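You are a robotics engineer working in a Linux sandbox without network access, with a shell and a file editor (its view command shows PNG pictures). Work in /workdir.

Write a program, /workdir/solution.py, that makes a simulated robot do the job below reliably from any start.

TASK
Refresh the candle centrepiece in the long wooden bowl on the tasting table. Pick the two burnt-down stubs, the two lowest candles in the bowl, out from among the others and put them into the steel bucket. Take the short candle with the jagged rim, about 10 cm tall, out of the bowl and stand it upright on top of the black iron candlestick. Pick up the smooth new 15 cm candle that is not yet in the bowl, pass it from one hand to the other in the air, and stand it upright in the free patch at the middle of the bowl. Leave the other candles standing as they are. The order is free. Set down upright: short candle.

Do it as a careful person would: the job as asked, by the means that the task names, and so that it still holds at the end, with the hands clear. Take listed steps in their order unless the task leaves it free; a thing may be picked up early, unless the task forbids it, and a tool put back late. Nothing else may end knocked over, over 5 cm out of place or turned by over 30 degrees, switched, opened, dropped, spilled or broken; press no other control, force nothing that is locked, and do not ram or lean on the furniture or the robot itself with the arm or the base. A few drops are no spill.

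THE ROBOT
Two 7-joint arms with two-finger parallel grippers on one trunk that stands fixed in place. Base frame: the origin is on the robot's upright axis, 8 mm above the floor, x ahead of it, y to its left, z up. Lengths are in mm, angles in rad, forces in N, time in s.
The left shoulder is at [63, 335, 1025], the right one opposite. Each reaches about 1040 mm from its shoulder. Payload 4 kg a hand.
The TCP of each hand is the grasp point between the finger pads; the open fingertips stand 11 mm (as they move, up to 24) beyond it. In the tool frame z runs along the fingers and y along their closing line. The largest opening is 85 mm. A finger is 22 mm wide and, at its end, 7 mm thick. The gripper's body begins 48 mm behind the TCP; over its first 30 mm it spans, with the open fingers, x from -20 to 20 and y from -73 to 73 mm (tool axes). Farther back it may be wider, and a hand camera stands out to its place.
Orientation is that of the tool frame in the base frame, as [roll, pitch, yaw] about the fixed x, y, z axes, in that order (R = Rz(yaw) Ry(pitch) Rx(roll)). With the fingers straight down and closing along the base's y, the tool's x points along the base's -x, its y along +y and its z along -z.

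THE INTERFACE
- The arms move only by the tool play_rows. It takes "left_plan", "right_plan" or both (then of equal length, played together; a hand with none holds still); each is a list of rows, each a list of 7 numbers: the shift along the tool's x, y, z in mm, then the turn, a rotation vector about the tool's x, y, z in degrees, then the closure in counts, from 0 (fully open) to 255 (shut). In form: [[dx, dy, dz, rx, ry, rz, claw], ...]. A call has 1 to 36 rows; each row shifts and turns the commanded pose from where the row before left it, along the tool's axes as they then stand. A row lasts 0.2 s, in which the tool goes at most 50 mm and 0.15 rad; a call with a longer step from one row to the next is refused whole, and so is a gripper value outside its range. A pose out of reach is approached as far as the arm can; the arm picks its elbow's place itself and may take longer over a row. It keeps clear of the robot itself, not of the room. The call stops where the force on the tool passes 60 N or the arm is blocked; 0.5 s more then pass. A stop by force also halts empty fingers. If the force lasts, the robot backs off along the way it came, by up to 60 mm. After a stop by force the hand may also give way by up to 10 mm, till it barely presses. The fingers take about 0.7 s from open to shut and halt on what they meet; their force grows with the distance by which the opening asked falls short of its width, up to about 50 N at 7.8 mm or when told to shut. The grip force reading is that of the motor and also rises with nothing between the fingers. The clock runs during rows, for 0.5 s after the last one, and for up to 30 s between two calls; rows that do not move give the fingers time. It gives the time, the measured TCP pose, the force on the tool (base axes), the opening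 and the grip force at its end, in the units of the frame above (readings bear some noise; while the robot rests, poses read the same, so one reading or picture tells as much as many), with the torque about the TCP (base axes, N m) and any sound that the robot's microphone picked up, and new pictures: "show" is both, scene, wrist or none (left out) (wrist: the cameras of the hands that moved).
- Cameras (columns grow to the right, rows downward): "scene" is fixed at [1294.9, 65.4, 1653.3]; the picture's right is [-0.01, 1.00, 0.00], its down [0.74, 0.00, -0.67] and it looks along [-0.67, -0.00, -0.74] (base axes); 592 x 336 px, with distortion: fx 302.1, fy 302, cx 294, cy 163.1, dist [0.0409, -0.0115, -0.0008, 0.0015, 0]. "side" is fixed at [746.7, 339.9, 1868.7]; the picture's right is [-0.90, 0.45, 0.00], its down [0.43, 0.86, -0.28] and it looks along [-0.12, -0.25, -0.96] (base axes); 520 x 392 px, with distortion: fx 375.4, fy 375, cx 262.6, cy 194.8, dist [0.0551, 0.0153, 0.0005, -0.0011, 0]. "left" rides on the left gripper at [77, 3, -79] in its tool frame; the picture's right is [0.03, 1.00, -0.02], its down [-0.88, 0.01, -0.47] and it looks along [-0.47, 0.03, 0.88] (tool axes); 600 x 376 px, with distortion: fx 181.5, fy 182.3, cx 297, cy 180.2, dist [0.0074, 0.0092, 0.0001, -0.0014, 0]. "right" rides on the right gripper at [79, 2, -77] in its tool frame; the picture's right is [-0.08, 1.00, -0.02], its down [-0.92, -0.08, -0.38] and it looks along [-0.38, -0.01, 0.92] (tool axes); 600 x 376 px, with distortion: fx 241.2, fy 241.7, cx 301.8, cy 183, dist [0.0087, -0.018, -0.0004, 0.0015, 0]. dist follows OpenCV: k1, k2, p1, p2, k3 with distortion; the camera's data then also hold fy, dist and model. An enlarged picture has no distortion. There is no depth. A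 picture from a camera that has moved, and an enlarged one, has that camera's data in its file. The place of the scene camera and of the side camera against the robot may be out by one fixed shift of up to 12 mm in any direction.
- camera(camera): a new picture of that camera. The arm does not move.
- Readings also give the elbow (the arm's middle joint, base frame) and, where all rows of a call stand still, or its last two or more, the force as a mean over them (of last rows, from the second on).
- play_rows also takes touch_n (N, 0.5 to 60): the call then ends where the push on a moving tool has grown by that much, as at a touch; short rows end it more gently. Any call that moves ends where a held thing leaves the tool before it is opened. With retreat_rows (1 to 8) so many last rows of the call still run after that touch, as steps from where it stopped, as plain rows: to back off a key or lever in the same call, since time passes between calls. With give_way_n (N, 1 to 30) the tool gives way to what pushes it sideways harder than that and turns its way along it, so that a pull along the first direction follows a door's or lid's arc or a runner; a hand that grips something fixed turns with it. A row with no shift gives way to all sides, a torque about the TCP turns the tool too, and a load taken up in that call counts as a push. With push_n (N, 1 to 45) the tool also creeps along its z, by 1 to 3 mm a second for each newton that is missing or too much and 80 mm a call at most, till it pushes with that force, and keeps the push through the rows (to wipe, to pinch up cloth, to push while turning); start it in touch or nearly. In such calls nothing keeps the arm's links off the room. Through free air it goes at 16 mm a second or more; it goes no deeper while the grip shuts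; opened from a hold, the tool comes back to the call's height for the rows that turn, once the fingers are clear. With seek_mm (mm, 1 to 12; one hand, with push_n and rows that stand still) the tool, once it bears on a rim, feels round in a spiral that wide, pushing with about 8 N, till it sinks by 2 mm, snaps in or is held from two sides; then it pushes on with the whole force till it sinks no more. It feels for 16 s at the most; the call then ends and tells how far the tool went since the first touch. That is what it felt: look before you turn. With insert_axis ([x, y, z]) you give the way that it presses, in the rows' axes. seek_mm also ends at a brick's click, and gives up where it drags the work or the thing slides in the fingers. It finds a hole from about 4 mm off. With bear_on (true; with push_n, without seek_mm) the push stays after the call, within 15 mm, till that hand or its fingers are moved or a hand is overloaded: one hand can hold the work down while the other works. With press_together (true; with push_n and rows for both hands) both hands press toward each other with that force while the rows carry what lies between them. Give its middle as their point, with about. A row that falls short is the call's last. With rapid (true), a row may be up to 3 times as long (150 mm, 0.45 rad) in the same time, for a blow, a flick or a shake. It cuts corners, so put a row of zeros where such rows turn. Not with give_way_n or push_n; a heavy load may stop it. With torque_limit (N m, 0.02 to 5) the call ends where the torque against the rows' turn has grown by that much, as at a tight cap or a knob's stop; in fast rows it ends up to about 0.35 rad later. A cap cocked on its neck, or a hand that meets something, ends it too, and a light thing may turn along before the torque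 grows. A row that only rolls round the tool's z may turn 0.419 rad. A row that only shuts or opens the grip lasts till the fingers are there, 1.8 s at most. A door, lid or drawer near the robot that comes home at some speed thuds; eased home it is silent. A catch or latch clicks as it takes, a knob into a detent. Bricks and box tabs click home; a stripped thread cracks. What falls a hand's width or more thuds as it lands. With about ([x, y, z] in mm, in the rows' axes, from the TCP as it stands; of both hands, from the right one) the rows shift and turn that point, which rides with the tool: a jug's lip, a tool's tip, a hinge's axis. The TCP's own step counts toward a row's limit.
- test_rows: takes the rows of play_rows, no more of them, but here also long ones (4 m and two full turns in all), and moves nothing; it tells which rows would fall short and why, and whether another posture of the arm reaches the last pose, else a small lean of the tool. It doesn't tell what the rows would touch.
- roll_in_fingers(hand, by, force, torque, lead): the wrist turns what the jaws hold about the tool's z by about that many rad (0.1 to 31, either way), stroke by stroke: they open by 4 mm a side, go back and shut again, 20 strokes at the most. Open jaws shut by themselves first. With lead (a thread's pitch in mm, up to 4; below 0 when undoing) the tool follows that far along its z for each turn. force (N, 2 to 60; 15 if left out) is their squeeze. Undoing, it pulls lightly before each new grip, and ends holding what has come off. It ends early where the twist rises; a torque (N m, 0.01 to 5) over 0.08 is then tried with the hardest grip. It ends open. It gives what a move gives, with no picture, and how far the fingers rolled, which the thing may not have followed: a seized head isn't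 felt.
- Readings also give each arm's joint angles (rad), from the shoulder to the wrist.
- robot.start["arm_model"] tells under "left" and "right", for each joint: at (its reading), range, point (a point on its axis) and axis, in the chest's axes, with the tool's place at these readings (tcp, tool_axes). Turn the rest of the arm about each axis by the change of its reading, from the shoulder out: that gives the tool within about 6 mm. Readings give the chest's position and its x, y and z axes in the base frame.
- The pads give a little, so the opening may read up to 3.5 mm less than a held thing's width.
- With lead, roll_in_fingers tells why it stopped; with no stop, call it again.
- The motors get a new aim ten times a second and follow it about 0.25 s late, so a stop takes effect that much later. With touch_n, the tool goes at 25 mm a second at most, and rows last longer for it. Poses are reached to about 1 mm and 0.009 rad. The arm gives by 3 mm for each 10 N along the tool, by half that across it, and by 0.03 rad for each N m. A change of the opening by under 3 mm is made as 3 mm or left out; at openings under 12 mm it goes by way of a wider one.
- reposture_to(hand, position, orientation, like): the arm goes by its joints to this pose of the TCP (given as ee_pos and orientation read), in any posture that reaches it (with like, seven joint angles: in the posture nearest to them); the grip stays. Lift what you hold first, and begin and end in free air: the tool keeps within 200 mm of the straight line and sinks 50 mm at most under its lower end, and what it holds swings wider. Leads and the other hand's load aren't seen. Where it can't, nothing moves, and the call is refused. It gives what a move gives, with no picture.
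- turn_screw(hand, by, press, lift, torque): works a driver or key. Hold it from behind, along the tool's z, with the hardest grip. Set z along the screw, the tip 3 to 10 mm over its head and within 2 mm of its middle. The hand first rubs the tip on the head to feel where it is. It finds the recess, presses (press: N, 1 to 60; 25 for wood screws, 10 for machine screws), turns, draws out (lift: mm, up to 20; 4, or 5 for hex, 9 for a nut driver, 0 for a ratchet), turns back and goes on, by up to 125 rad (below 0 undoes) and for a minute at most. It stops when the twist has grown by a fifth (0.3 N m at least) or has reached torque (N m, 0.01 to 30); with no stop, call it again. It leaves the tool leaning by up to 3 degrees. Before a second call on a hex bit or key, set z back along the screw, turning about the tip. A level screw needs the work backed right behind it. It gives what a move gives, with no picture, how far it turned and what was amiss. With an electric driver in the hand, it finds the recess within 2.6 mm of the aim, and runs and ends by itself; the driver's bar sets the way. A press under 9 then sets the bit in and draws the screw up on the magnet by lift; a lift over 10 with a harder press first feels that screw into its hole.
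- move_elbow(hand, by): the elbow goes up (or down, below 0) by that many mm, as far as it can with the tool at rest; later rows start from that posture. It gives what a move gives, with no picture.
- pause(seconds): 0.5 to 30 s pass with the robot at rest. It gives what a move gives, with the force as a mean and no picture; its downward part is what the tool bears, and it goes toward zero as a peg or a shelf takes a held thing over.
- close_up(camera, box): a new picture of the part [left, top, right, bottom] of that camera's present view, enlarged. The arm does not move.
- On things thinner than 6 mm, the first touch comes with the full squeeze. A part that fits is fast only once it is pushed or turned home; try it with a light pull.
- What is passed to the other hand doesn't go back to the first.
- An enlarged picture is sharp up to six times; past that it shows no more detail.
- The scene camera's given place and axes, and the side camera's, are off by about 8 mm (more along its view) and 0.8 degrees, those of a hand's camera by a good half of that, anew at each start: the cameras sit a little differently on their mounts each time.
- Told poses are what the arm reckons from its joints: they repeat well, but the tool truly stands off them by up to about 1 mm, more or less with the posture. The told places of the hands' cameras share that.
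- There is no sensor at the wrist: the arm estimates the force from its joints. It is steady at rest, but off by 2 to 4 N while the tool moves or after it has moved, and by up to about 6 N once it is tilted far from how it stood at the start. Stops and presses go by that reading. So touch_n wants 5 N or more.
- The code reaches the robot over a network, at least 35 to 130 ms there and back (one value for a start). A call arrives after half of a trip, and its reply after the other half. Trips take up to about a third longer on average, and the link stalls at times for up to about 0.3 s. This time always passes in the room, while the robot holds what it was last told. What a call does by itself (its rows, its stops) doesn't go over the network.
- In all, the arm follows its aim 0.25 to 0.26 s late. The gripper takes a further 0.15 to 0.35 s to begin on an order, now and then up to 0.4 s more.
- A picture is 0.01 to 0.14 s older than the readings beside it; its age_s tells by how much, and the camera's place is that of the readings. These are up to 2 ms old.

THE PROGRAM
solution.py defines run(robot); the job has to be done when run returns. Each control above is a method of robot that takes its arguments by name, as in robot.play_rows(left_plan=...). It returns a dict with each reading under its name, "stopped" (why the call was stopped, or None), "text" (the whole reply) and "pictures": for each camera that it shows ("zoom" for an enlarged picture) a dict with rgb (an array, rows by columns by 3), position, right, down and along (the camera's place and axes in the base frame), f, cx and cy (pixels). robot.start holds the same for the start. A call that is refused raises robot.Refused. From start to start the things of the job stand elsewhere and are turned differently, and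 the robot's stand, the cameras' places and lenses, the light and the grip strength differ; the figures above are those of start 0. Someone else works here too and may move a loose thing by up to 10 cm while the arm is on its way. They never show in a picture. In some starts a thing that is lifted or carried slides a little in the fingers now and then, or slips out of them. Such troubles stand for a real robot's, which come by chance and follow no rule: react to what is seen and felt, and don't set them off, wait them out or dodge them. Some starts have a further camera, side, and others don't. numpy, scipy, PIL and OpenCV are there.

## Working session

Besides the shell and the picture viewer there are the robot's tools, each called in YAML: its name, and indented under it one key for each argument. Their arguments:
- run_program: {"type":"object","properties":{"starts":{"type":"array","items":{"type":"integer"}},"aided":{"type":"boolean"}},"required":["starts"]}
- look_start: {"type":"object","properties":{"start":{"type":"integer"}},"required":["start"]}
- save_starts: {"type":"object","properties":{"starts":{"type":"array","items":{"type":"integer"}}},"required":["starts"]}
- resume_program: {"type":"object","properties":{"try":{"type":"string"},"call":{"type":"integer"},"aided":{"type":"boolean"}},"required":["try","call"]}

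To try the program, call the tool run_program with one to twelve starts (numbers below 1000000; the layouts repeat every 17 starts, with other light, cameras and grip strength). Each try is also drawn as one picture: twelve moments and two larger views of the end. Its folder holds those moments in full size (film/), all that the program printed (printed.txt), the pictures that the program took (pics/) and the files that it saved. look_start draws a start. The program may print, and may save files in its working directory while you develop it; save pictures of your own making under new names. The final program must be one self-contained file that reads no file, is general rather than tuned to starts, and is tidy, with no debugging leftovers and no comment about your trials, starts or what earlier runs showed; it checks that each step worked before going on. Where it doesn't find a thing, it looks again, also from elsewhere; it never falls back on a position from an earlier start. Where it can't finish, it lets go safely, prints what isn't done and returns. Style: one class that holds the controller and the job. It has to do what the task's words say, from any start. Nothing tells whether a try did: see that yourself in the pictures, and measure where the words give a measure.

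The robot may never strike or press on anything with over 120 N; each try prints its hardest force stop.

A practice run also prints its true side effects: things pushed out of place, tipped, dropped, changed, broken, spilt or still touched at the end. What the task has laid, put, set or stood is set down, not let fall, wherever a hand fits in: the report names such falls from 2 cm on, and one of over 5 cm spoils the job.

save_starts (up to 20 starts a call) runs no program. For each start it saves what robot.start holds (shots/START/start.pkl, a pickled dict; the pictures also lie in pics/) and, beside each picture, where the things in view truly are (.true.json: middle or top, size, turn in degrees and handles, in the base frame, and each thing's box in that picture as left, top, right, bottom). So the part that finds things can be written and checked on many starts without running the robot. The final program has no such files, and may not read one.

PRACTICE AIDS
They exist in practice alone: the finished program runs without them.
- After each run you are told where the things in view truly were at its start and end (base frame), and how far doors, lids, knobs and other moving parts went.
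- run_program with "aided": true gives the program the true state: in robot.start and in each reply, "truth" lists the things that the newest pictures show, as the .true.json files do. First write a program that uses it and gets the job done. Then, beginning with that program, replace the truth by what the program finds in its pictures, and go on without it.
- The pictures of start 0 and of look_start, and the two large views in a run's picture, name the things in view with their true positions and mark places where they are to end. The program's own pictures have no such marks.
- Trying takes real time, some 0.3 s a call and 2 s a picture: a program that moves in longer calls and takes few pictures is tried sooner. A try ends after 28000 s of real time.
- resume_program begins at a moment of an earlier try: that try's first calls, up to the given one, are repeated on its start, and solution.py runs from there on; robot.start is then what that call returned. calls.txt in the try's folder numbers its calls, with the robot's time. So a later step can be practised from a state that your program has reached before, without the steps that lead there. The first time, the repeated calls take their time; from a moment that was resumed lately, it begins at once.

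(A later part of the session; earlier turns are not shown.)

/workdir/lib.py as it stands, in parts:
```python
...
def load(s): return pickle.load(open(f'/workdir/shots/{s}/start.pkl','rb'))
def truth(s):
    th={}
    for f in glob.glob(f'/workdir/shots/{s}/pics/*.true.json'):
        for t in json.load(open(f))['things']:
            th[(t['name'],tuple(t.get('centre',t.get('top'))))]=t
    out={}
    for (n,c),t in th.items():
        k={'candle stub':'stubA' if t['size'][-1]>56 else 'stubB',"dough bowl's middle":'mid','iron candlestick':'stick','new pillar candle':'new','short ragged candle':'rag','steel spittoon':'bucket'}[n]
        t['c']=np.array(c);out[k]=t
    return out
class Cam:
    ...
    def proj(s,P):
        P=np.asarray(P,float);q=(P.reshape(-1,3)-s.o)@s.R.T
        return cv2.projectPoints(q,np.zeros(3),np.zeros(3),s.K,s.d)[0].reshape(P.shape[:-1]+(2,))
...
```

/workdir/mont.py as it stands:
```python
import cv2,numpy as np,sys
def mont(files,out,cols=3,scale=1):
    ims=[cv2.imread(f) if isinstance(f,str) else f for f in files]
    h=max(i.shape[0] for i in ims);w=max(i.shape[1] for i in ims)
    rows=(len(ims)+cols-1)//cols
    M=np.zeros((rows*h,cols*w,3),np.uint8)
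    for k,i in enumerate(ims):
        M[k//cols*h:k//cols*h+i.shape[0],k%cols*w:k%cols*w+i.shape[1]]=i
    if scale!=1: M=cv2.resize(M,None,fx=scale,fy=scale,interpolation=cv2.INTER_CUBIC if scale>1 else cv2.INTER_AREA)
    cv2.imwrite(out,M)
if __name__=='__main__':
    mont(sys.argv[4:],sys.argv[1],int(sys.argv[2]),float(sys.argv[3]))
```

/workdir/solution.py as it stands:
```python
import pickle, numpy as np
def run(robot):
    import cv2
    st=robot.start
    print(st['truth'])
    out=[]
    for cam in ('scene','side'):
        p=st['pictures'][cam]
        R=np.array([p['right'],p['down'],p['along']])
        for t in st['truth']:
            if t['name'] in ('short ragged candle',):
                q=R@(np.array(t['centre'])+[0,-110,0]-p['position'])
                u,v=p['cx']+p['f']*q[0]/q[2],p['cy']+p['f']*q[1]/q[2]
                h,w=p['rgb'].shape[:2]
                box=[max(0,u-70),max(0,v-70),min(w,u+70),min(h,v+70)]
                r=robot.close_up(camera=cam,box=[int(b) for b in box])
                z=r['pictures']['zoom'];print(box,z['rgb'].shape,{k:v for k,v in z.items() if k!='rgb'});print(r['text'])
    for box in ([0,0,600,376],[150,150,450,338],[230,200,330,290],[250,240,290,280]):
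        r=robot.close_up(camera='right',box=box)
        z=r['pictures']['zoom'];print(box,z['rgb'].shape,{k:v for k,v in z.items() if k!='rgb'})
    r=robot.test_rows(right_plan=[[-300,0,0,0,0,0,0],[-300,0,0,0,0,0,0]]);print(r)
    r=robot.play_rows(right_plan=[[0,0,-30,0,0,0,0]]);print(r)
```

View /workdir/v/a.png

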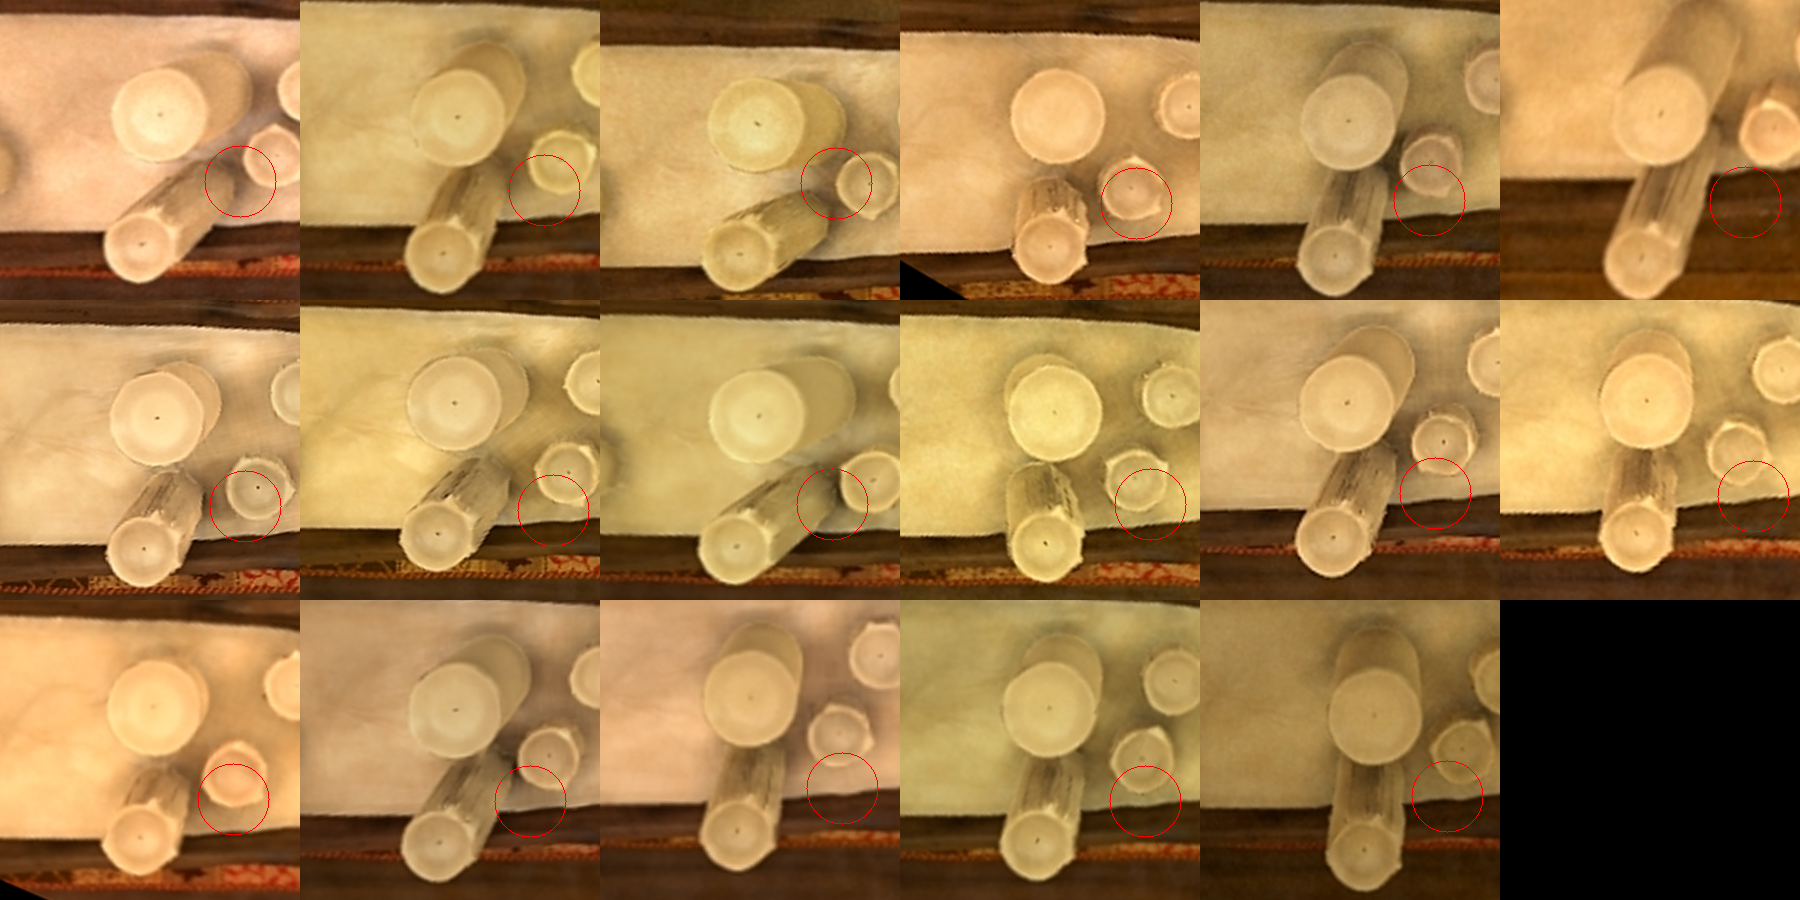

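```bash
cd /workdir; cat > xcore.py <<'E'
import pickle, time
import cv2
import numpy as np
from scipy.spatial.transform import Rotation as Rot
np.set_printoptions(precision=1,suppress=True,linewidth=200)
UP=np.array([0,0,1.])
def aim(yaw,pitch,roll=0):
    y,p=np.radians(yaw),np.radians(pitch)
    z=np.array([np.cos(p)*np.cos(y),np.cos(p)*np.sin(y),-np.sin(p)])
    x=np.array([np.sin(p)*np.cos(y),np.sin(p)*np.sin(y),np.cos(p)])
    return np.c_[x,np.cross(z,x),z]@Rot.from_rotvec([0,0,np.radians(roll)]).as_matrix()
class X:
    def __init__(s,robot):
        s.r=robot;s.st=dict(robot.start);s.claw={'left':0,'right':0};s.pics=[]
        s.T={}
        s.upd(robot.start)
    def upd(s,r):
        s.st.update(r)
        for t in r.get('truth',[]):
            k={'candle stub':'A' if t['size'][-1]>56 else 'B',"dough bowl's middle":'mid','iron candlestick':'stick','new pillar candle':'new','short ragged candle':'rag','steel spittoon':'bucket'}.get(t['name'],t['name'])
            s.T[k]=dict(t,c=np.array(t.get('centre',t.get('top'))))
        return r
    def pose(s,h): return np.array(s.st[h+'_ee_pos']),Rot.from_euler('xyz',s.st[h+'_orientation']).as_matrix()
    def rows(s,h,p,R,step=40,turn=.12):
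        p0,R0=s.pose(h);R=R0 if R is None else R
        w=Rot.from_matrix(R0.T@R).as_rotvec();d=np.asarray(p)-p0
        n=int(max(1,np.ceil(np.linalg.norm(d)/step),np.ceil(np.linalg.norm(w)/turn)))
        return [[*((R0@Rot.from_rotvec(w*k/n).as_matrix()).T@d/n),*np.degrees(w/n),s.claw[h]] for k in range(n)]
    def go(s,h,p,R=None,step=40,tag='',**kw):
        R=s.pose(h)[1] if R is None else R
        rows=s.rows(h,p,R,step)
        for i in range(0,len(rows),36):
            r=s.upd(s.r.play_rows(**{h+'_plan':[[float(v) for v in x] for x in rows[i:i+36]]},**kw))
            if r['stopped']: break
        s.say(h,p,R,tag,r);return r
    def say(s,h,p,R,tag,r):
        q,Q=s.pose(h)
        print(tag,h,'t',r['t'],q,'err',q-p,round(np.degrees(Rot.from_matrix(Q.T@R).magnitude()),2),'F',r[h+'_contact_force'],'open',r[h+'_opening'],'q',np.round(r[h+'_joint angles'],2).tolist(),'elb',int(r[h+'_elbow'][2]),r['stopped'])
    def rep(s,h,p,R,like,tag='rep'):
        r=s.upd(s.r.reposture_to(hand=h,position=[float(v) for v in p],orientation=Rot.from_matrix(R).as_euler('xyz').tolist(),like=like));s.say(h,np.array(p),R,tag,r)
    def grip(s,h,c):
        s.claw[h]=c;r=s.upd(s.r.play_rows(**{h+'_plan':[[0]*6+[c]]*3}));print('grip',h,c,r[h+'_opening'],r[h+'_finger_force'],r[h+'_contact_force'],r[h+'_ee_pos'],r['stopped']);return r
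    def pic(s,c,box=None,tag=''):
        r=s.upd(s.r.camera(camera=c) if box is None else s.r.close_up(camera=c,box=[int(b) for b in box]))
        p=dict(list(r['pictures'].values())[0],cam=c,tag=tag,zoom=box is not None,poses={h:s.pose(h) for h in('left','right')},T=dict(s.T));s.pics.append(p);return p
    def zoom(s,c,P,rad,tag=''):
        p=s.st0[c] if hasattr(s,'st0') else s.r.start['pictures'][c]
        o=np.array(p['position']);Rc=np.array([p['right'],p['down'],p['along']])
        if c in('left','right'):
            p0=np.array(s.r.start[c+'_ee_pos']);R0=Rot.from_euler('xyz',s.r.start[c+'_orientation']).as_matrix();p1,R1=s.pose(c)
            o=p1+R1@R0.T@(o-p0);Rc=Rc@R0@R1.T
        q=Rc@(np.array(P)-o);u,v=p['cx']+p['f']*q[0]/q[2],p['cy']+p['f']*q[1]/q[2];k=p['f']*rad/q[2];H,W=p['rgb'].shape[:2]
        return s.pic(c,[max(0,u-k),max(0,v-k),min(W,u+k),min(H,v+k)],tag)
    def save(s): pickle.dump(s.pics,open('pics.pkl','wb'))
E
cat > e1.py <<'E'
def run(robot):
    x=X(robot);T=x.T
    try:
        x.rep('left',[620,230,1250],aim(0,50),[0,.3,0,1.2,0,.9,0])
        x.rep('right',[620,-230,1250],aim(0,50),[0,.3,0,1.2,0,.9,0])
        x.pic('left');x.pic('right')
        x.go('left',[640,0,1200],aim(-60,0,0));x.go('right',[640,-110,1330],aim(60,20))
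        x.pic('right');x.zoom('side',x.pose('left')[0]-90*x.pose('left')[1][:,2],130);x.zoom('scene',x.pose('left')[0]-90*x.pose('left')[1][:,2],130)
        x.go('right',[620,-330,1250],aim(0,50))
        x.go('left',[740,0,1200],aim(-60,0,90));x.zoom('side',x.pose('left')[0]-90*x.pose('left')[1][:,2],130)
        x.go('left',[780,-60,1200],aim(-40,0,0));x.zoom('side',x.pose('left')[0]-60*x.pose('left')[1][:,2],100)
        A=T['A']['c'];B=T['B']['c']
        x.go('left',[850,60,1080],aim(-22,42));x.pic('left');x.zoom('left',(A+B)/2,130)
        R=aim(-22,45)
        x.go('left',A+[0,0,20]-R[:,2]*80,R);x.pic('left')
        x.grip('left',255);x.pic('left')
        tip=R@np.array([-11,0,24])
        for d in ([0,0,0],[0,-15,0],[0,29,0]):
            top=A+d+[0,0,30]-tip
            x.go('left',top+[0,0,20],R);r=x.go('left',top-[0,0,25],R,step=2,touch_n=5,tag='touch');print(x.pose('left')[0]+tip,x.T['A'])
            x.zoom('scene',A+[0,0,30],80)
            x.go('left',top+[0,0,20],R)
        print(r['text'])
    finally: x.save()
E
cat xcore.py e1.py > solution.py
```

```text
(no output)
```

run_program:
  starts: [3]
  aided: true

```text
start 3: the program ran to its end; ended at 64 s after 33 calls; force stops 0; side effects: none; picture: runs/003_start3/film.png
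truly, at the start (base frame, mm): candle stub middle [918.0, 2.0, 829.0], turned -163.0 degrees; steel spittoon middle [600.0, 250.0, 830.0], turned -164.0 degrees; candle stub middle [1013.0, -60.0, 825.0], turned 165.0 degrees; short ragged candle middle [968.0, 90.0, 852.0], turned 95.0 degrees; iron candlestick middle [611.0, -2.0, 856.0], turned 171.0 degrees; new pillar candle middle [645.0, -264.0, 829.0], turned -177.0 degrees; dough bowl's middle top [968.0, -298.0, 799.0], turned -178.0 degrees
truly, at the end (base frame, mm): candle stub middle [919.0, 2.0, 829.0], turned -163.0 degrees; steel spittoon middle [600.0, 250.0, 830.0], turned -164.0 degrees; candle stub middle [1013.0, -60.0, 825.0], turned 165.0 degrees; short ragged candle middle [968.0, 90.0, 852.0], turned 95.0 degrees; iron candlestick middle [611.0, -2.0, 856.0], turned 171.0 degrees; new pillar candle middle [645.0, -264.0, 829.0], turned -177.0 degrees; dough bowl's middle top [968.0, -298.0, 799.0], turned -178.0 degrees; tall thick candle middle [927.0, -149.0, 880.0], turned -178.0 degrees; tall dripped candle middle [1049.0, -153.0, 893.0], turned -178.0 degrees; long wooden dough bowl middle [970.0, -338.0, 797.0], turned -178.0 degrees
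04.2] err [0.  2.3 0.5] 0.22 F [0.5, 1.6, -1.8] open 0.0 q [0.64, 1.3, 1.17, 0.64, -1.41, 0.82, 0.46] elb 1132 None
touch left t 56.5 [909.5  -9.  866.2] err [0.  0.6 7.5] 0.13 F [0.7, 1.8, -1.7] open 0.0 q [0.65, 1.35, 1.16, 0.67, -1.46, 0.78, 0.5] elb 1112 stopped in row 23 (left hand): the force on the tool changed by as much as was asked; the commanded pose now lies on the row's line, as far along as the tool got
[918.  -12.4 841.5] {'name': 'candle stub', 'centre': [919.0, 2.0, 829.0], 'size': [74.0, 75.0, 60.0], 'yaw': -163.0, 'tilt': 0, 'foot_top_z': [799.0, 859.0], 'c': array([919.,   2., 829.])}
 left t 57.3 [908.1 -10.4 902.8] err [-1.4 -0.8 -0.9] 0.24 F [0.4, 1.2, -3.0] open 0.0 q [0.64, 1.3, 1.18, 0.63, -1.4, 0.83, 0.44] elb 1129 None
 left t 58.2 [910.3  33.2 904.8] err [ 0.8 -1.2  1.1] 0.24 F [0.6, -0.2, -0.6] open 0.0 q [0.62, 1.27, 1.14, 0.74, -1.47, 0.83, 0.61] elb 1145 None
touch left t 62.4 [909.6  34.7 876.3] err [ 0.1  0.3 17.6] 0.46 F [0.1, 2.4, 0.0] open 0.0 q [0.62, 1.29, 1.1, 0.78, -1.48, 0.78, 0.65] elb 1135 stopped in row 18 (left hand): the force on the tool changed by as much as was asked; the commanded pose now lies on the row's line, as far along as the tool got
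[918.1  31.3 851.6] {'name': 'candle stub', 'centre': [919.0, 2.0, 829.0], 'size': [74.0, 75.0, 60.0], 'yaw': -163.0, 'tilt': 0, 'foot_top_z': [799.0, 859.0], 'c': array([919.,   2., 829.])}
 left t 64.0 [909.5  33.6 902.6] err [ 0.  -0.8 -1.1] 0.36 F [-0.5, 1.6, -1.2] open 0.0 q [0.61, 1.26, 1.11, 0.75, -1.45, 0.81, 0.62] elb 1148 None
t: 62.4
left_ee_pos: [909.6, 34.7, 876.3]
left_orientation: [-3.131, -0.784, -0.389]
left_contact_force: [0.1, 2.4, 0.0]
left_wrist_torque: [-0.39, -0.44, -0.22]
left_opening: 0.0
left_finger_force: 49.7
left_joint angles: [0.625, 1.293, 1.105, 0.78, -1.482, 0.775, 0.651]
left_elbow: [395.0, 100.0, 1135.0]
right_ee_pos: [619.5, -330.8, 1249.1]
right_orientation: [-3.138, -0.696, -0.001]
right_contact_force: [-0.5, -0.5, -0.3]
right_wrist_torque: [0.0, 0.04, -0.22]
right_opening: 85.1
right_finger_force: 0.0
right_joint angles: [-0.145, 0.124, -0.164, 1.309, 0.03, 1.014, -0.017]
right_elbow: [109.9, -342.9, 1442.1]
left joints allow a turn about the tool's z of: [2.443, -3.665]
chest position: [-0.0, -0.0, 1024.7]
chest axes: [[1.0, 0.0, 0.0], [0.0, 1.0, 0.0], [0.0, 0.0, 1.0]]
stopped in row 18 (left hand): the force on the tool changed by as much as was asked; the commanded pose now lies on the row's line, as far along as the tool got
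```

```bash
cd /workdir; cut -c1-210 runs/003_start3/printed.txt | head -16; cat > pk.py <<'E'
import pickle,sys
from mont import mont
P=pickle.load(open(sys.argv[1]+'/pics.pkl','rb'))
idx=eval(sys.argv[2]) if len(sys.argv)>2 else range(len(P))
print(len(P))
mont([P[i]['rgb'][...,::-1] for i in idx],'v/a.png',int(sys.argv[3]) if len(sys.argv)>3 else 3,float(sys.argv[4]) if len(sys.argv)>4 else 1)
E
python3 pk.py runs/003_start3; python3 -c "
import pickle
P=pickle.load(open('runs/003_start3/pics.pkl','rb'))
for k,t in P[-1]['T'].items(): print(k,t['c'],t['size'],t.get('foot_top_z'))"
```

```text
rep left t 9.2 [ 620.   229.7 1249.7] err [ 0.  -0.3 -0.3] 0.2 F [-0.3, 0.4, -0.8] open 85.1 q [0.32, 0.15, 0.07, 1.27, 0.18, 1.05, -0.3] elb 1441 None
rep right t 18.3 [ 619.8 -229.6 1250.3] err [-0.2  0.4  0.3] 0.16 F [-1.4, -1.4, 0.1] open 85.1 q [0.3, 0.15, 0.04, 1.27, 0.18, 1.04, -0.3] elb 1441 None
 left t 22.7 [ 640.     0.1 1200.5] err [0.  0.1 0.5] 0.13 F [-0.5, -0.4, -3.2] open 85.1 q [-0.07, 0.49, -0.3, 1.79, -2.0, 0.96, 2.46] elb 1396 None
 right t 25.4 [ 640.5 -109.8 1329.5] err [ 0.5  0.2 -0.5] 0.25 F [-1.2, -2.0, -0.3] open 85.1 q [-0.37, 0.33, -0.45, 1.24, -1.0, 1.05, 1.32] elb 1424 None
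 right t 28.2 [ 619.5 -331.3 1248.9] err [-0.5 -1.3 -1.1] 0.24 F [0.8, -0.1, -0.4] open 85.1 q [-0.15, 0.12, -0.16, 1.31, 0.03, 1.01, -0.02] elb 1442 None
 left t 32.8 [ 740.2    1.  1200.4] err [0.2 1.  0.4] 0.32 F [-1.4, 0.3, -2.1] open 85.1 q [0.78, 1.18, 1.62, 1.47, -2.77, 1.76, 3.06] elb 1180 None
 left t 37.0 [ 780.3  -61.1 1200.5] err [ 0.3 -1.1  0.5] 0.3 F [-0.9, 2.0, -3.3] open 85.1 q [0.98, 0.89, 1.17, 1.5, -2.57, 1.0, 1.88] elb 1286 None
 left t 39.1 [ 849.3   59.5 1079.2] err [-0.7 -0.5 -0.8] 0.23 F [1.3, 0.8, -1.3] open 85.1 q [0.74, 0.97, 1.25, 0.96, -1.39, 0.98, 0.66] elb 1255 None
 left t 40.9 [866.1  23.1 905.4] err [ 0.5 -0.1 -0.2] 0.23 F [0.0, -0.3, -1.9] open 85.1 q [0.75, 1.21, 1.15, 1.01, -1.56, 0.8, 0.76] elb 1169 None
grip left 255 0.0 50.6 [0.2, -0.1, -1.4] [865.9, 23.0, 905.2] None
 left t 44.1 [908.6   5.5 904.2] err [-0.9  0.1  0.5] 0.37 F [0.0, 2.1, -2.4] open 0.0 q [0.64, 1.3, 1.19, 0.68, -1.45, 0.84, 0.5] elb 1132 None
touch left t 48.1 [908.9   5.4 875.4] err [-0.6 -0.  16.7] 0.5 F [0.7, 0.2, -0.7] open 0.0 q [0.64, 1.32, 1.14, 0.72, -1.48, 0.78, 0.57] elb 1123 stopped in row 17 (left hand): the force on the tool changed by 
[917.4   2.  850.7] {'name': 'candle stub', 'centre': [918.0, 2.0, 829.0], 'size': [74.0, 75.0, 60.0], 'yaw': -163.0, 'tilt': 0, 'foot_top_z': [799.0, 859.0], 'c': array([918.,   2., 829.])}
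 left t 49.7 [909.5   4.6 903.1] err [ 0.  -0.8 -0.6] 0.32 F [1.0, 0.2, -0.2] open 0.0 q [0.63, 1.29, 1.17, 0.66, -1.42, 0.83, 0.49] elb 1134 None
 left t 51.2 [909.5  -7.3 904.2] err [0.  2.3 0.5] 0.22 F [0.5, 1.6, -1.8] open 0.0 q [0.64, 1.3, 1.17, 0.64, -1.41, 0.82, 0.46] elb 1132 None
touch left t 56.5 [909.5  -9.  866.2] err [0.  0.6 7.5] 0.13 F [0.7, 1.8, -1.7] open 0.0 q [0.65, 1.35, 1.16, 0.67, -1.46, 0.78, 0.5] elb 1112 stopped in row 23 (left hand): the force on the tool changed by as 
14
A [919.   2. 829.] [74.0, 75.0, 60.0] [799.0, 859.0]
bucket [600. 250. 830.] [160.0, 156.0, 152.0] [754.0, 907.0]
B [1013.  -60.  825.] [76.0, 77.0, 52.0] [799.0, 851.0]
rag [968.  90. 852.] [79.0, 74.0, 104.0] [799.0, 904.0]
stick [611.  -2. 856.] [99.0, 99.0, 203.0] [754.0, 957.0]
new [ 645. -264.  829.] [74.0, 74.0, 150.0] [754.0, 904.0]
mid [ 968. -298.  799.] [170.0, 150.0] None
tall thick candle [ 927. -149.  880.] [98.0, 98.0, 160.0] [799.0, 960.0]
tall dripped candle [1049. -153.  893.] [84.0, 74.0, 186.0] [799.0, 986.0]
long wooden dough bowl [ 970. -338.  797.] [342.0, 1130.0, 82.0] [755.0, 838.0]
tall pillar candle [1025. -415.  893.] [75.0, 75.0, 188.0] [799.0, 987.0]
```

View /workdir/v/a.png

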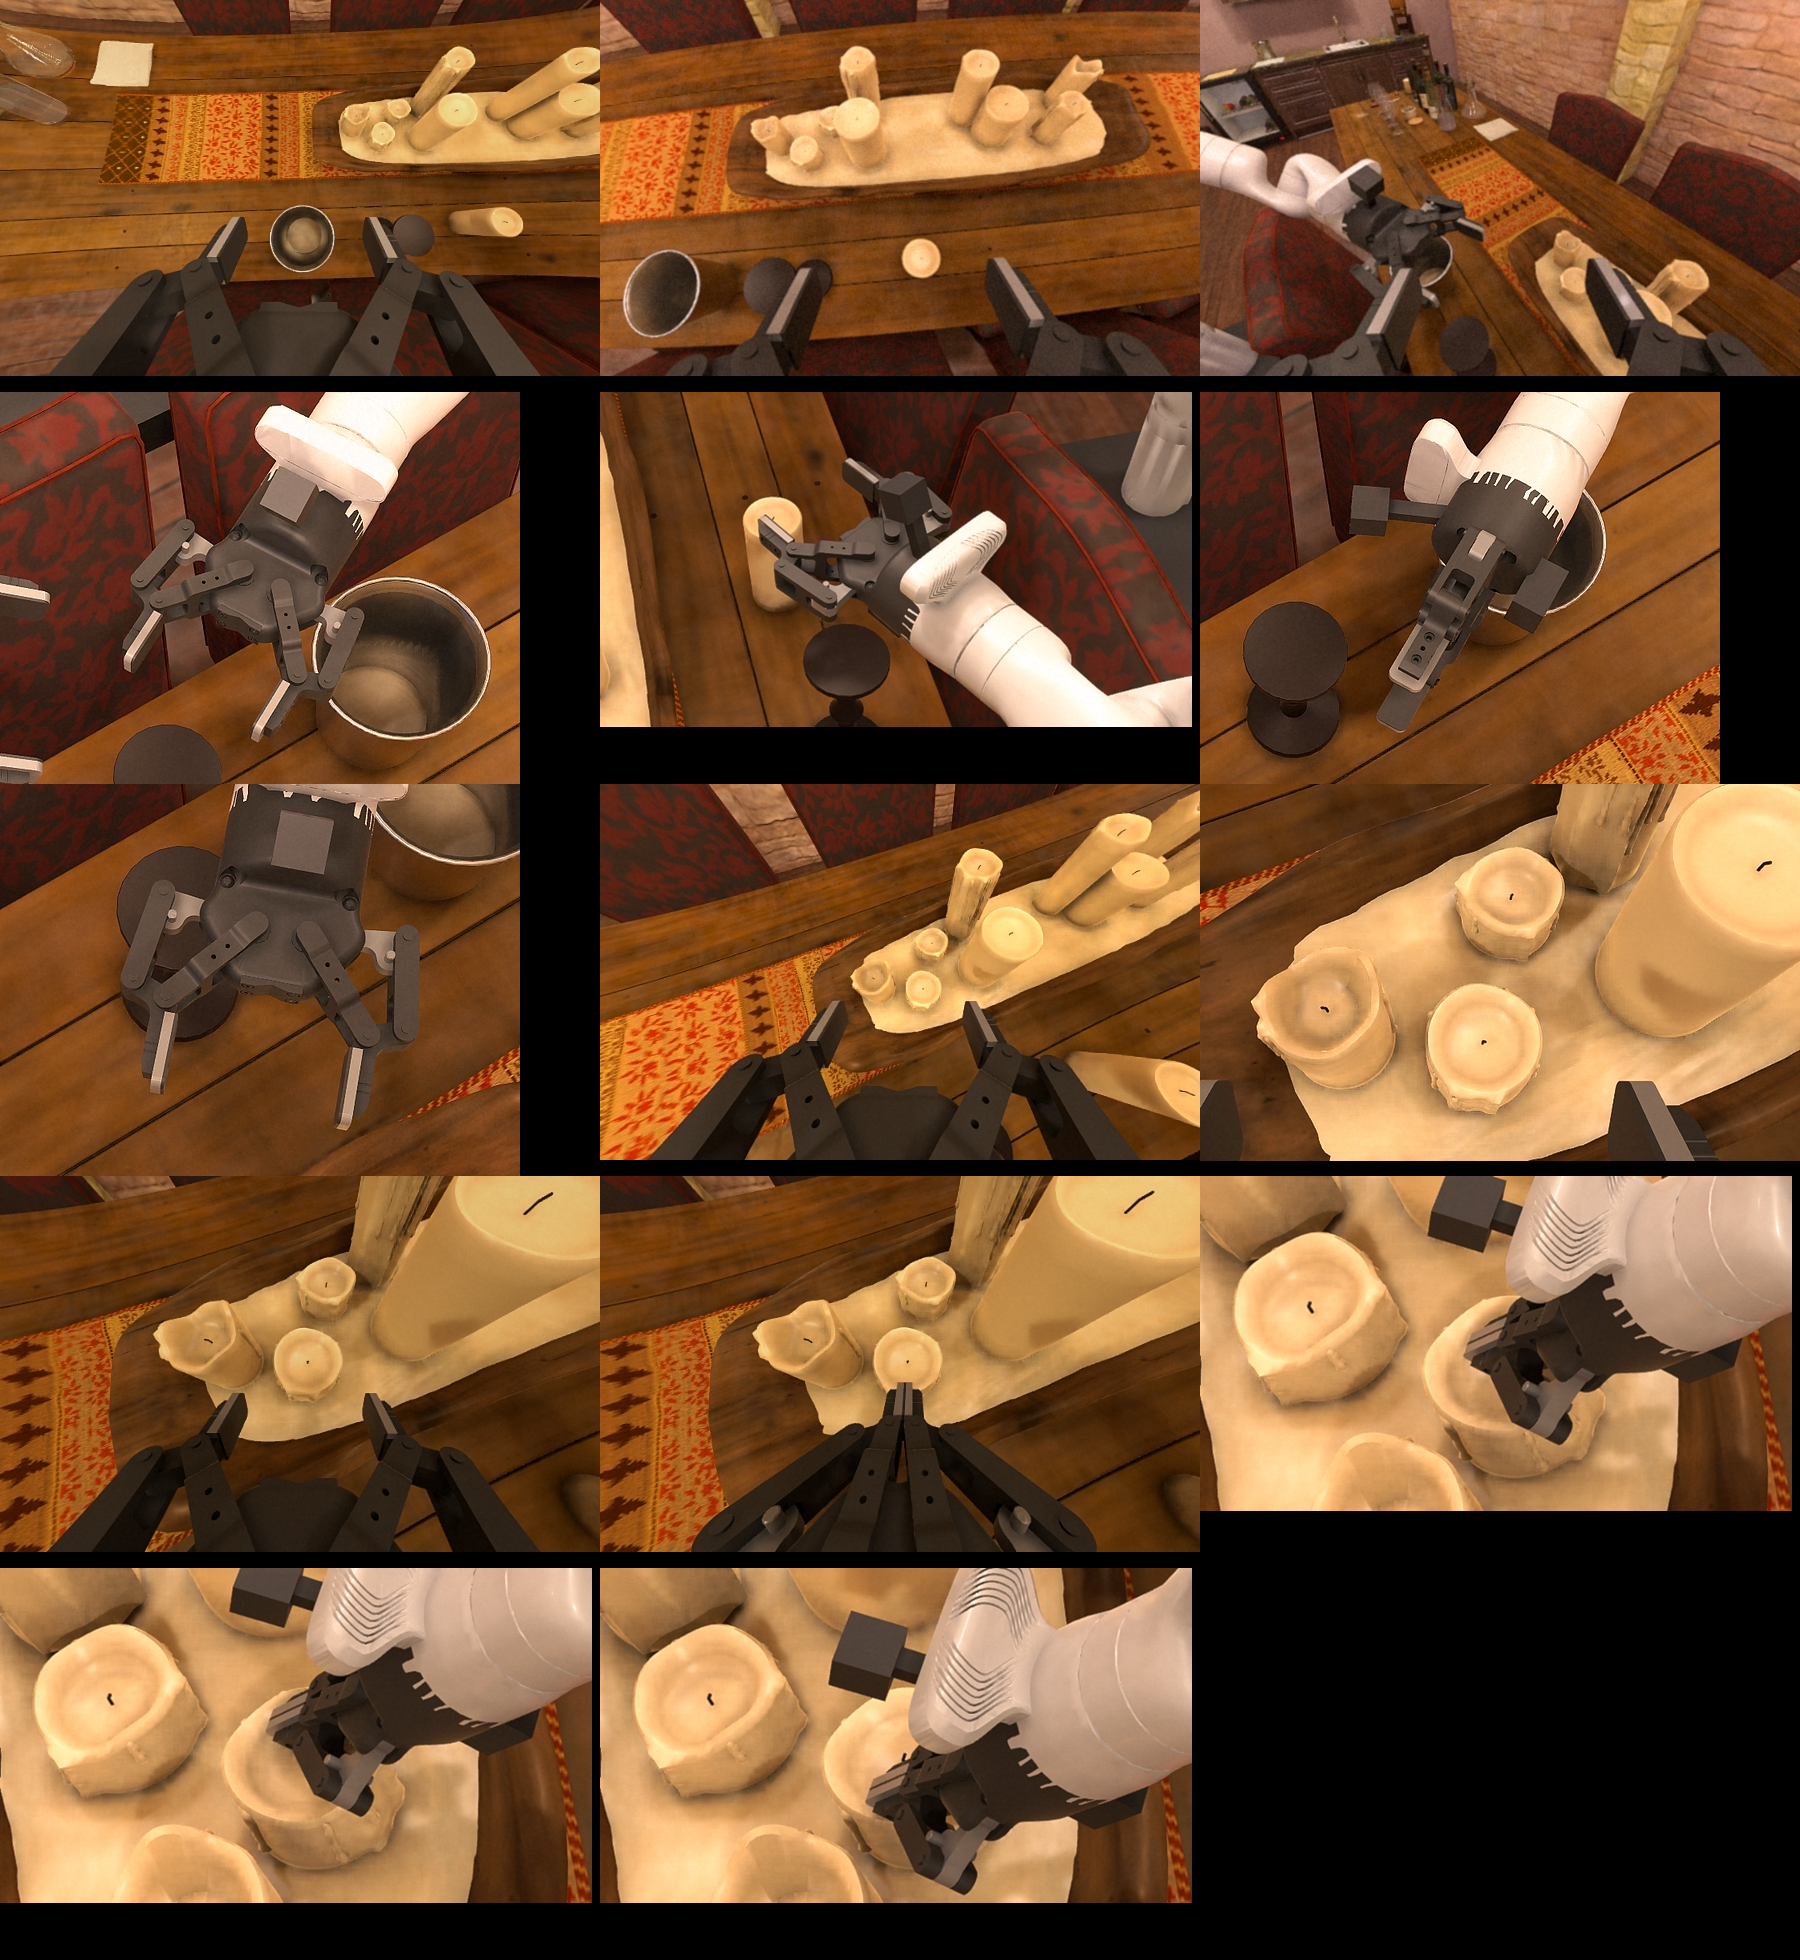

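```bash
cd /workdir; cat > t2.py <<'E'
from lib import *
from mont import mont
P=pickle.load(open('runs/003_start3/pics.pkl','rb'))
def rect(p,f,ur,vr,k=3):
    c=Cam(p);t,R=p['poses']['left']
    U,V=np.meshgrid(np.arange(ur[0],ur[1],1/k),np.arange(vr[0],vr[1],1/k))
    uv=c.proj(t+f(U,V)@R.T).astype(np.float32);im=cv2.remap(c.rgb,uv[...,0],uv[...,1],cv2.INTER_CUBIC)[...,::-1].copy()
    im=(255*(im/255.)**.6).astype(np.uint8)
    for u in range(ur[0],ur[1],20):
        cv2.line(im,((u-ur[0])*k,0),((u-ur[0])*k,9999),(0,160,0));cv2.putText(im,str(u),((u-ur[0])*k,12),0,.4,(255,255,0))
    for v in range(vr[0],vr[1],20):
        cv2.line(im,(0,(v-vr[0])*k),(9999,(v-vr[0])*k),(0,160,0));cv2.putText(im,str(v),(0,(v-vr[0])*k),0,.4,(255,255,0))
    print(R.T@(c.o-t))
    return im
mont([rect(P[3],lambda U,V:np.stack([0*U+13,V,U],-1),(-240,40),(-100,120)),rect(P[5],lambda U,V:np.stack([V,0*U,U],-1),(-240,40),(-100,120))],'v/a.png',2)
E
python3 t2.py
```

```text
[ 684.64250189 -121.61989287  257.00892254]
[ -36.05164961 -684.80354031  207.46095955]
```

View /workdir/v/a.png

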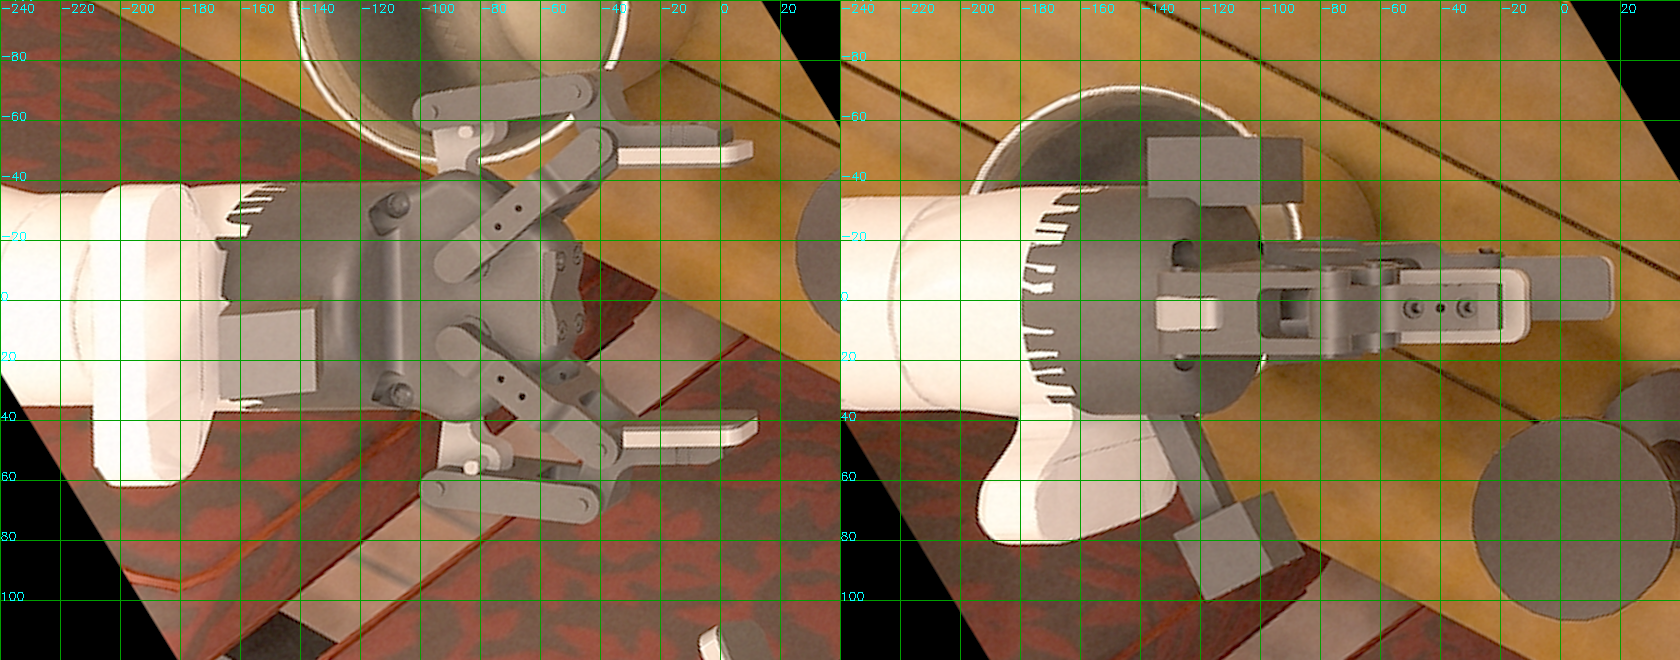

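```bash
cd /workdir; cat > t3.py <<'E'
from lib import *
from xcore import aim
import itertools
def box(x,y,z,st=8):
    g=[np.linspace(a,b,max(2,int((b-a)/st)+1)) for a,b in(x,y,z)]
    return np.array(list(itertools.product(*g)))
def hand(o=85):
    h=o/2;P=[box((-11,11),(h,h+7),(-10,11),5),box((-11,11),(h,h+13),(-35,0),5),box((-13,13),(h,h+31.5),(-52,-38),5),box((-13,13),(58,72),(-75,-52)),box((-13,13),(58,70),(-102,-75))]
    P+= [p*[1,-1,1] for p in P]
    P+=[box((-20,20),(-30,30),(-80,-50)),box((62,100),(-17,17),(-125,-80)),box((30,78),(-46,46),(-175,-140)),box((-54,-32),(-15,15),(-132,-90))]
    a=np.linspace(0,6.28,24);P+=[np.c_[38*np.cos(a),38*np.sin(a),0*a+z] for z in range(-310,-75,12)]
    return np.vstack(P)
H=hand()
def clr(P,obs):
    return min(np.min(np.hypot(np.maximum(0,d:=np.hypot(P[:,0]-x,P[:,1]-y)-r),np.maximum(0,P[:,2]-t))+np.minimum(0,np.maximum(d,P[:,2]-t))) for x,y,r,t in obs)
if __name__=='__main__':
  for s in range(17):
    T=truth(s);m=T['mid']['c'];yaw=np.radians(T['mid']['yaw']-180)
    ex=np.array([np.cos(yaw),np.sin(yaw),0]);ey=np.array([-np.sin(yaw),np.cos(yaw),0])
    ob={'fat':(*(m-35.8*ex+150.3*ey)[:2],49,m[2]+160),'tall':(*(m+86*ex+142*ey)[:2],40,m[2]+186),'stick':(*T['stick']['c'][:2],50,T['stick']['foot_top_z'][1])}
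    for k in('stubA','stubB','rag'): ob[k]=(*T[k]['c'][:2],37,T[k]['foot_top_z'][1])
    line=f'{s:2d}'
    for k,gone,hz in(('stubA',['stubA'],40),('stubB',['stubA','stubB'],35),('stubB',['stubA','stubB','rag'],35),('rag',['stubA','rag'],65)):
        best=(-99,)
        for arm,sy in(('L',335),('R',-335)):
            for ps in range(-80,60,3):
                for ph in range(15,75,4):
                    R=aim(ps,ph);p=np.r_[T[k]['c'][:2],m[2]+hz]
                    w=p-310*R[:,2]
                    if np.linalg.norm(w-[63,sy,1025])>728: continue
                    P=p+H@R.T
                    u=np.abs((P-m)@ex);rim=(P[:,2]-m[2]-np.where(u<172,np.clip((u-110)/45,0,1)*39,-45)).min()
                    c=min(rim,clr(P,[v for n,v in ob.items() if n not in gone]))
                    if c>best[0]:best=(c,arm,ps,ph)
        line+=f' | {k} {best[0]:5.1f} {best[1:]}'
    print(line)
E
python3 t3.py
```

```text
 0 | stubA  24.9 ('L', -20, 59) | stubB   0.8 ('L', -38, 15) | stubB   8.1 ('L', -47, 19) | rag  50.5 ('L', -47, 23)
 1 | stubA  20.4 ('R', 22, 43) | stubB -17.5 ('R', -8, 15) | stubB -17.5 ('R', -8, 15) | rag  50.5 ('L', -56, 23)
 2 | stubA  20.7 ('L', 25, 55) | stubB   2.9 ('L', -41, 31) | stubB   7.4 ('L', -44, 19) | rag  50.5 ('L', -53, 23)
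 3 | stubA  23.7 ('R', 16, 39) | stubB -24.7 ('R', -5, 15) | stubB -24.7 ('R', -5, 15) | rag  50.5 ('L', -50, 23)
 4 | stubA  21.7 ('R', 22, 55) | stubB  -6.2 ('L', -41, 15) | stubB  -3.9 ('L', -41, 15) | rag  50.5 ('L', -56, 23)
 5 | stubA  24.7 ('L', 13, 55) | stubB   0.4 ('L', -26, 27) | stubB   9.7 ('L', -38, 19) | rag  50.5 ('L', -47, 23)
 6 | stubA  24.3 ('R', 4, 47) | stubB  -3.1 ('R', -23, 23) | stubB  -3.1 ('R', -23, 23) | rag  50.5 ('L', -56, 23)
 7 | stubA  16.2 ('L', 4, 39) | stubB   1.3 ('L', -14, 27) | stubB  20.5 ('L', -41, 23) | rag  50.5 ('L', -59, 23)
 8 | stubA  20.5 ('L', 13, 51) | stubB  -0.2 ('L', -35, 19) | stubB   3.3 ('L', -38, 15) | rag  50.5 ('L', -41, 23)
 9 | stubA  16.1 ('R', 7, 55) | stubB   0.1 ('R', -23, 39) | stubB   9.1 ('R', -35, 19) | rag  50.5 ('R', -35, 23)
10 | stubA  25.2 ('R', 4, 63) | stubB -12.7 ('R', -29, 19) | stubB -12.7 ('R', -29, 19) | rag  50.5 ('L', -50, 23)
11 | stubA  22.8 ('L', 25, 59) | stubB   0.3 ('L', -17, 47) | stubB  20.5 ('L', -47, 23) | rag  50.5 ('L', -56, 23)
12 | stubA  24.1 ('R', 16, 63) | stubB -14.9 ('R', -26, 23) | stubB -14.9 ('R', -26, 23) | rag  50.5 ('L', -50, 23)
13 | stubA  15.9 ('L', 13, 55) | stubB  -1.7 ('L', -41, 23) | stubB   6.1 ('L', -47, 15) | rag  50.5 ('L', -59, 23)
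14 | stubA  26.0 ('L', -17, 71) | stubB   3.5 ('L', -32, 15) | stubB  16.9 ('L', -53, 23) | rag  50.5 ('L', -53, 23)
15 | stubA  19.1 ('L', -8, 39) | stubB  -5.0 ('R', -23, 15) | stubB  -5.0 ('R', -23, 15) | rag  50.5 ('L', -53, 23)
16 | stubA  22.1 ('R', 4, 59) | stubB  -1.3 ('R', -26, 23) | stubB  -1.3 ('R', -26, 23) | rag  50.5 ('L', -26, 23)
```

```bash
cd /workdir; cat > e2.py <<'E'
def run(robot):
    x=X(robot);T=x.T;L='left';Rr='right'
    def show(k): print('   ',k,x.T[k]['c'],x.T[k]['tilt'],x.T[k]['yaw'],x.T[k]['foot_top_z'])
    def see(k): x.pic('side');show(k)
    def az(h,p): return np.degrees(np.arctan2(p[1]-(335 if h==L else -335),p[0]-63))
    def to_bucket(k):
        b=x.T['bucket']['c'].copy();top=x.T['bucket']['foot_top_z'][1];R=aim(az(L,b),90)
        x.go(L,[800,60,1080]);x.go(L,[b[0],b[1],top+130],R);x.pic(L);x.go(L,[b[0],b[1],top+30],R)
        x.go(L,[b[0],b[1],top-110],R,step=5,touch_n=6,tag='in');print('depth',top-x.pose(L)[0][2]);x.pic(L);show(k);show('bucket')
        w=x.st['left_opening'];x.grip(L,int(255*(1-(w+8)/85)));x.pic(L);show(k);show('bucket')
        x.go(L,[b[0],b[1],top+150],R,step=15);x.pic(L);show(k);show('bucket');x.grip(L,0)
    def take(k,h,ph,s=5,dy=0):
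        c=x.T[k]['c'].copy();c[2]=sand+h;R=aim(az(L,c)+dy,ph);g=c-s*R[:,2]
        x.go(L,[800,60,1080],R);x.go(L,g-75*R[:,2]+[0,0,15],R);x.go(L,g,R,step=5,touch_n=6,tag='appr');x.pic(L);show(k);x.grip(L,255)
        x.go(L,g+[-10,3,70],R,step=15);x.pic(L);show(k)
    try:
        sand=T['mid']['c'][2]
        x.rep(L,[620,230,1250],aim(0,50),[0,.3,0,1.2,0,.9,0])
        x.rep(Rr,[560,-600,1300],aim(-25,50),[0,.3,0,1.2,0,.9,0])
        for c in(20,40,60,128,200,0):x.grip(Rr,c)
        take('A',32,50);to_bucket('A')
        B=x.T['B']['c'].copy();x.grip(L,255);R=aim(az(L,B),29,-45)
        print('x axis',R[:,0])
        cs=np.array([[a,b,24] for a in(-11,11) for b in(-7,7)])@R.T;tip=cs[np.argmin(cs[:,2])]
        P=np.array([B[0]+3,B[1]+12,sand+60])
        x.go(L,[800,60,1080],R);x.go(L,P-tip-60*R[:,2]+[0,0,20],R);x.go(L,P-tip,R,step=10);x.go(L,P-tip-[0,0,35],R,step=2,touch_n=5,tag='touch');print(x.pose(L)[0]+tip-[0,0,sand]);x.zoom('scene',B,90);show('B')
        p=x.pose(L)[0]
        for f in(.3,.65,1):
            x.go(L,p+f*np.array([-90,58,0]),R,step=5,tag='drag');x.pic(L);show('B')
        x.zoom('scene',B+[-90,58,0],90)
        x.go(L,x.pose(L)[0]+[0,0,50],R);x.go(L,[800,60,1080]);x.grip(L,0);x.pic(L);show('B')
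        take('B',27,46);to_bucket('B')
        take('rag',60,24,6,-15)
        s=x.T['stick']['c'].copy();top=x.T['stick']['foot_top_z'][1];R=aim(az(L,s),24);g=np.array([s[0],s[1],top+60])-6*R[:,2]
        x.go(L,[880,110,1090]);x.go(L,g+[0,0,60],R);x.pic(L);x.go(L,g+[0,0,15],R);x.go(L,g-[0,0,15],R,step=2,touch_n=5,tag='set');x.grip(L,0);x.go(L,g-90*R[:,2],R,step=15);x.pic(L);show('rag');show('stick')
        x.go(L,x.pose(L)[0]+[0,0,130])
        c=x.T['new']['c'].copy();c[2]+=75-24;R=aim(-65,50);g=c-4*R[:,2]
        x.go(L,[g[0]-40,g[1]+40,1180],R);x.go(L,g-75*R[:,2]+[0,0,15],R);x.pic(L);x.go(L,g,R,step=5,touch_n=6,tag='appr');x.grip(L,255);x.go(L,g+[0,0,50],R,step=15);x.pic(L);show('new')
        x.go(L,[g[0]-20,g[1]+20,1200],R)
        c=np.array([640,-150,1230.]);R=aim(-62,50);x.go(L,c-4*R[:,2],R)
        R2=aim(55,15);g2=c-[0,0,50]
        x.rep(Rr,g2-130*R2[:,2],R2,[0,.3,0,1.8,1,-.8,-1]);x.pic(Rr);show('new');x.go(Rr,g2-75*R2[:,2],R2);x.pic(Rr);x.go(Rr,g2-3*R2[:,2],R2,step=5,touch_n=6,tag='appr');x.grip(Rr,255);x.zoom('scene',c,200);x.grip(L,0);x.go(L,c-110*R[:,2],R,step=15);x.pic(L);show('new')
        x.go(L,[560,300,1320],aim(0,50))
        m=x.T['mid']['c'];R2=aim(az(Rr,m),15);g=m+[0,0,76]-3*R2[:,2]
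        x.go(Rr,g+[-40,0,250],R2);x.go(Rr,g+[0,0,20],R2,step=25);x.go(Rr,g-[0,0,15],R2,step=2,touch_n=7,tag='set');x.pic(Rr);x.grip(Rr,0);x.go(Rr,g-100*R2[:,2],R2,step=15);x.go(Rr,x.pose(Rr)[0]+[-50,0,200]);x.pic(Rr);show('new')
    finally: x.save()
    print(' '*1500)
E
cat xcore.py e2.py > solution.py
```

```text
(no output)
```

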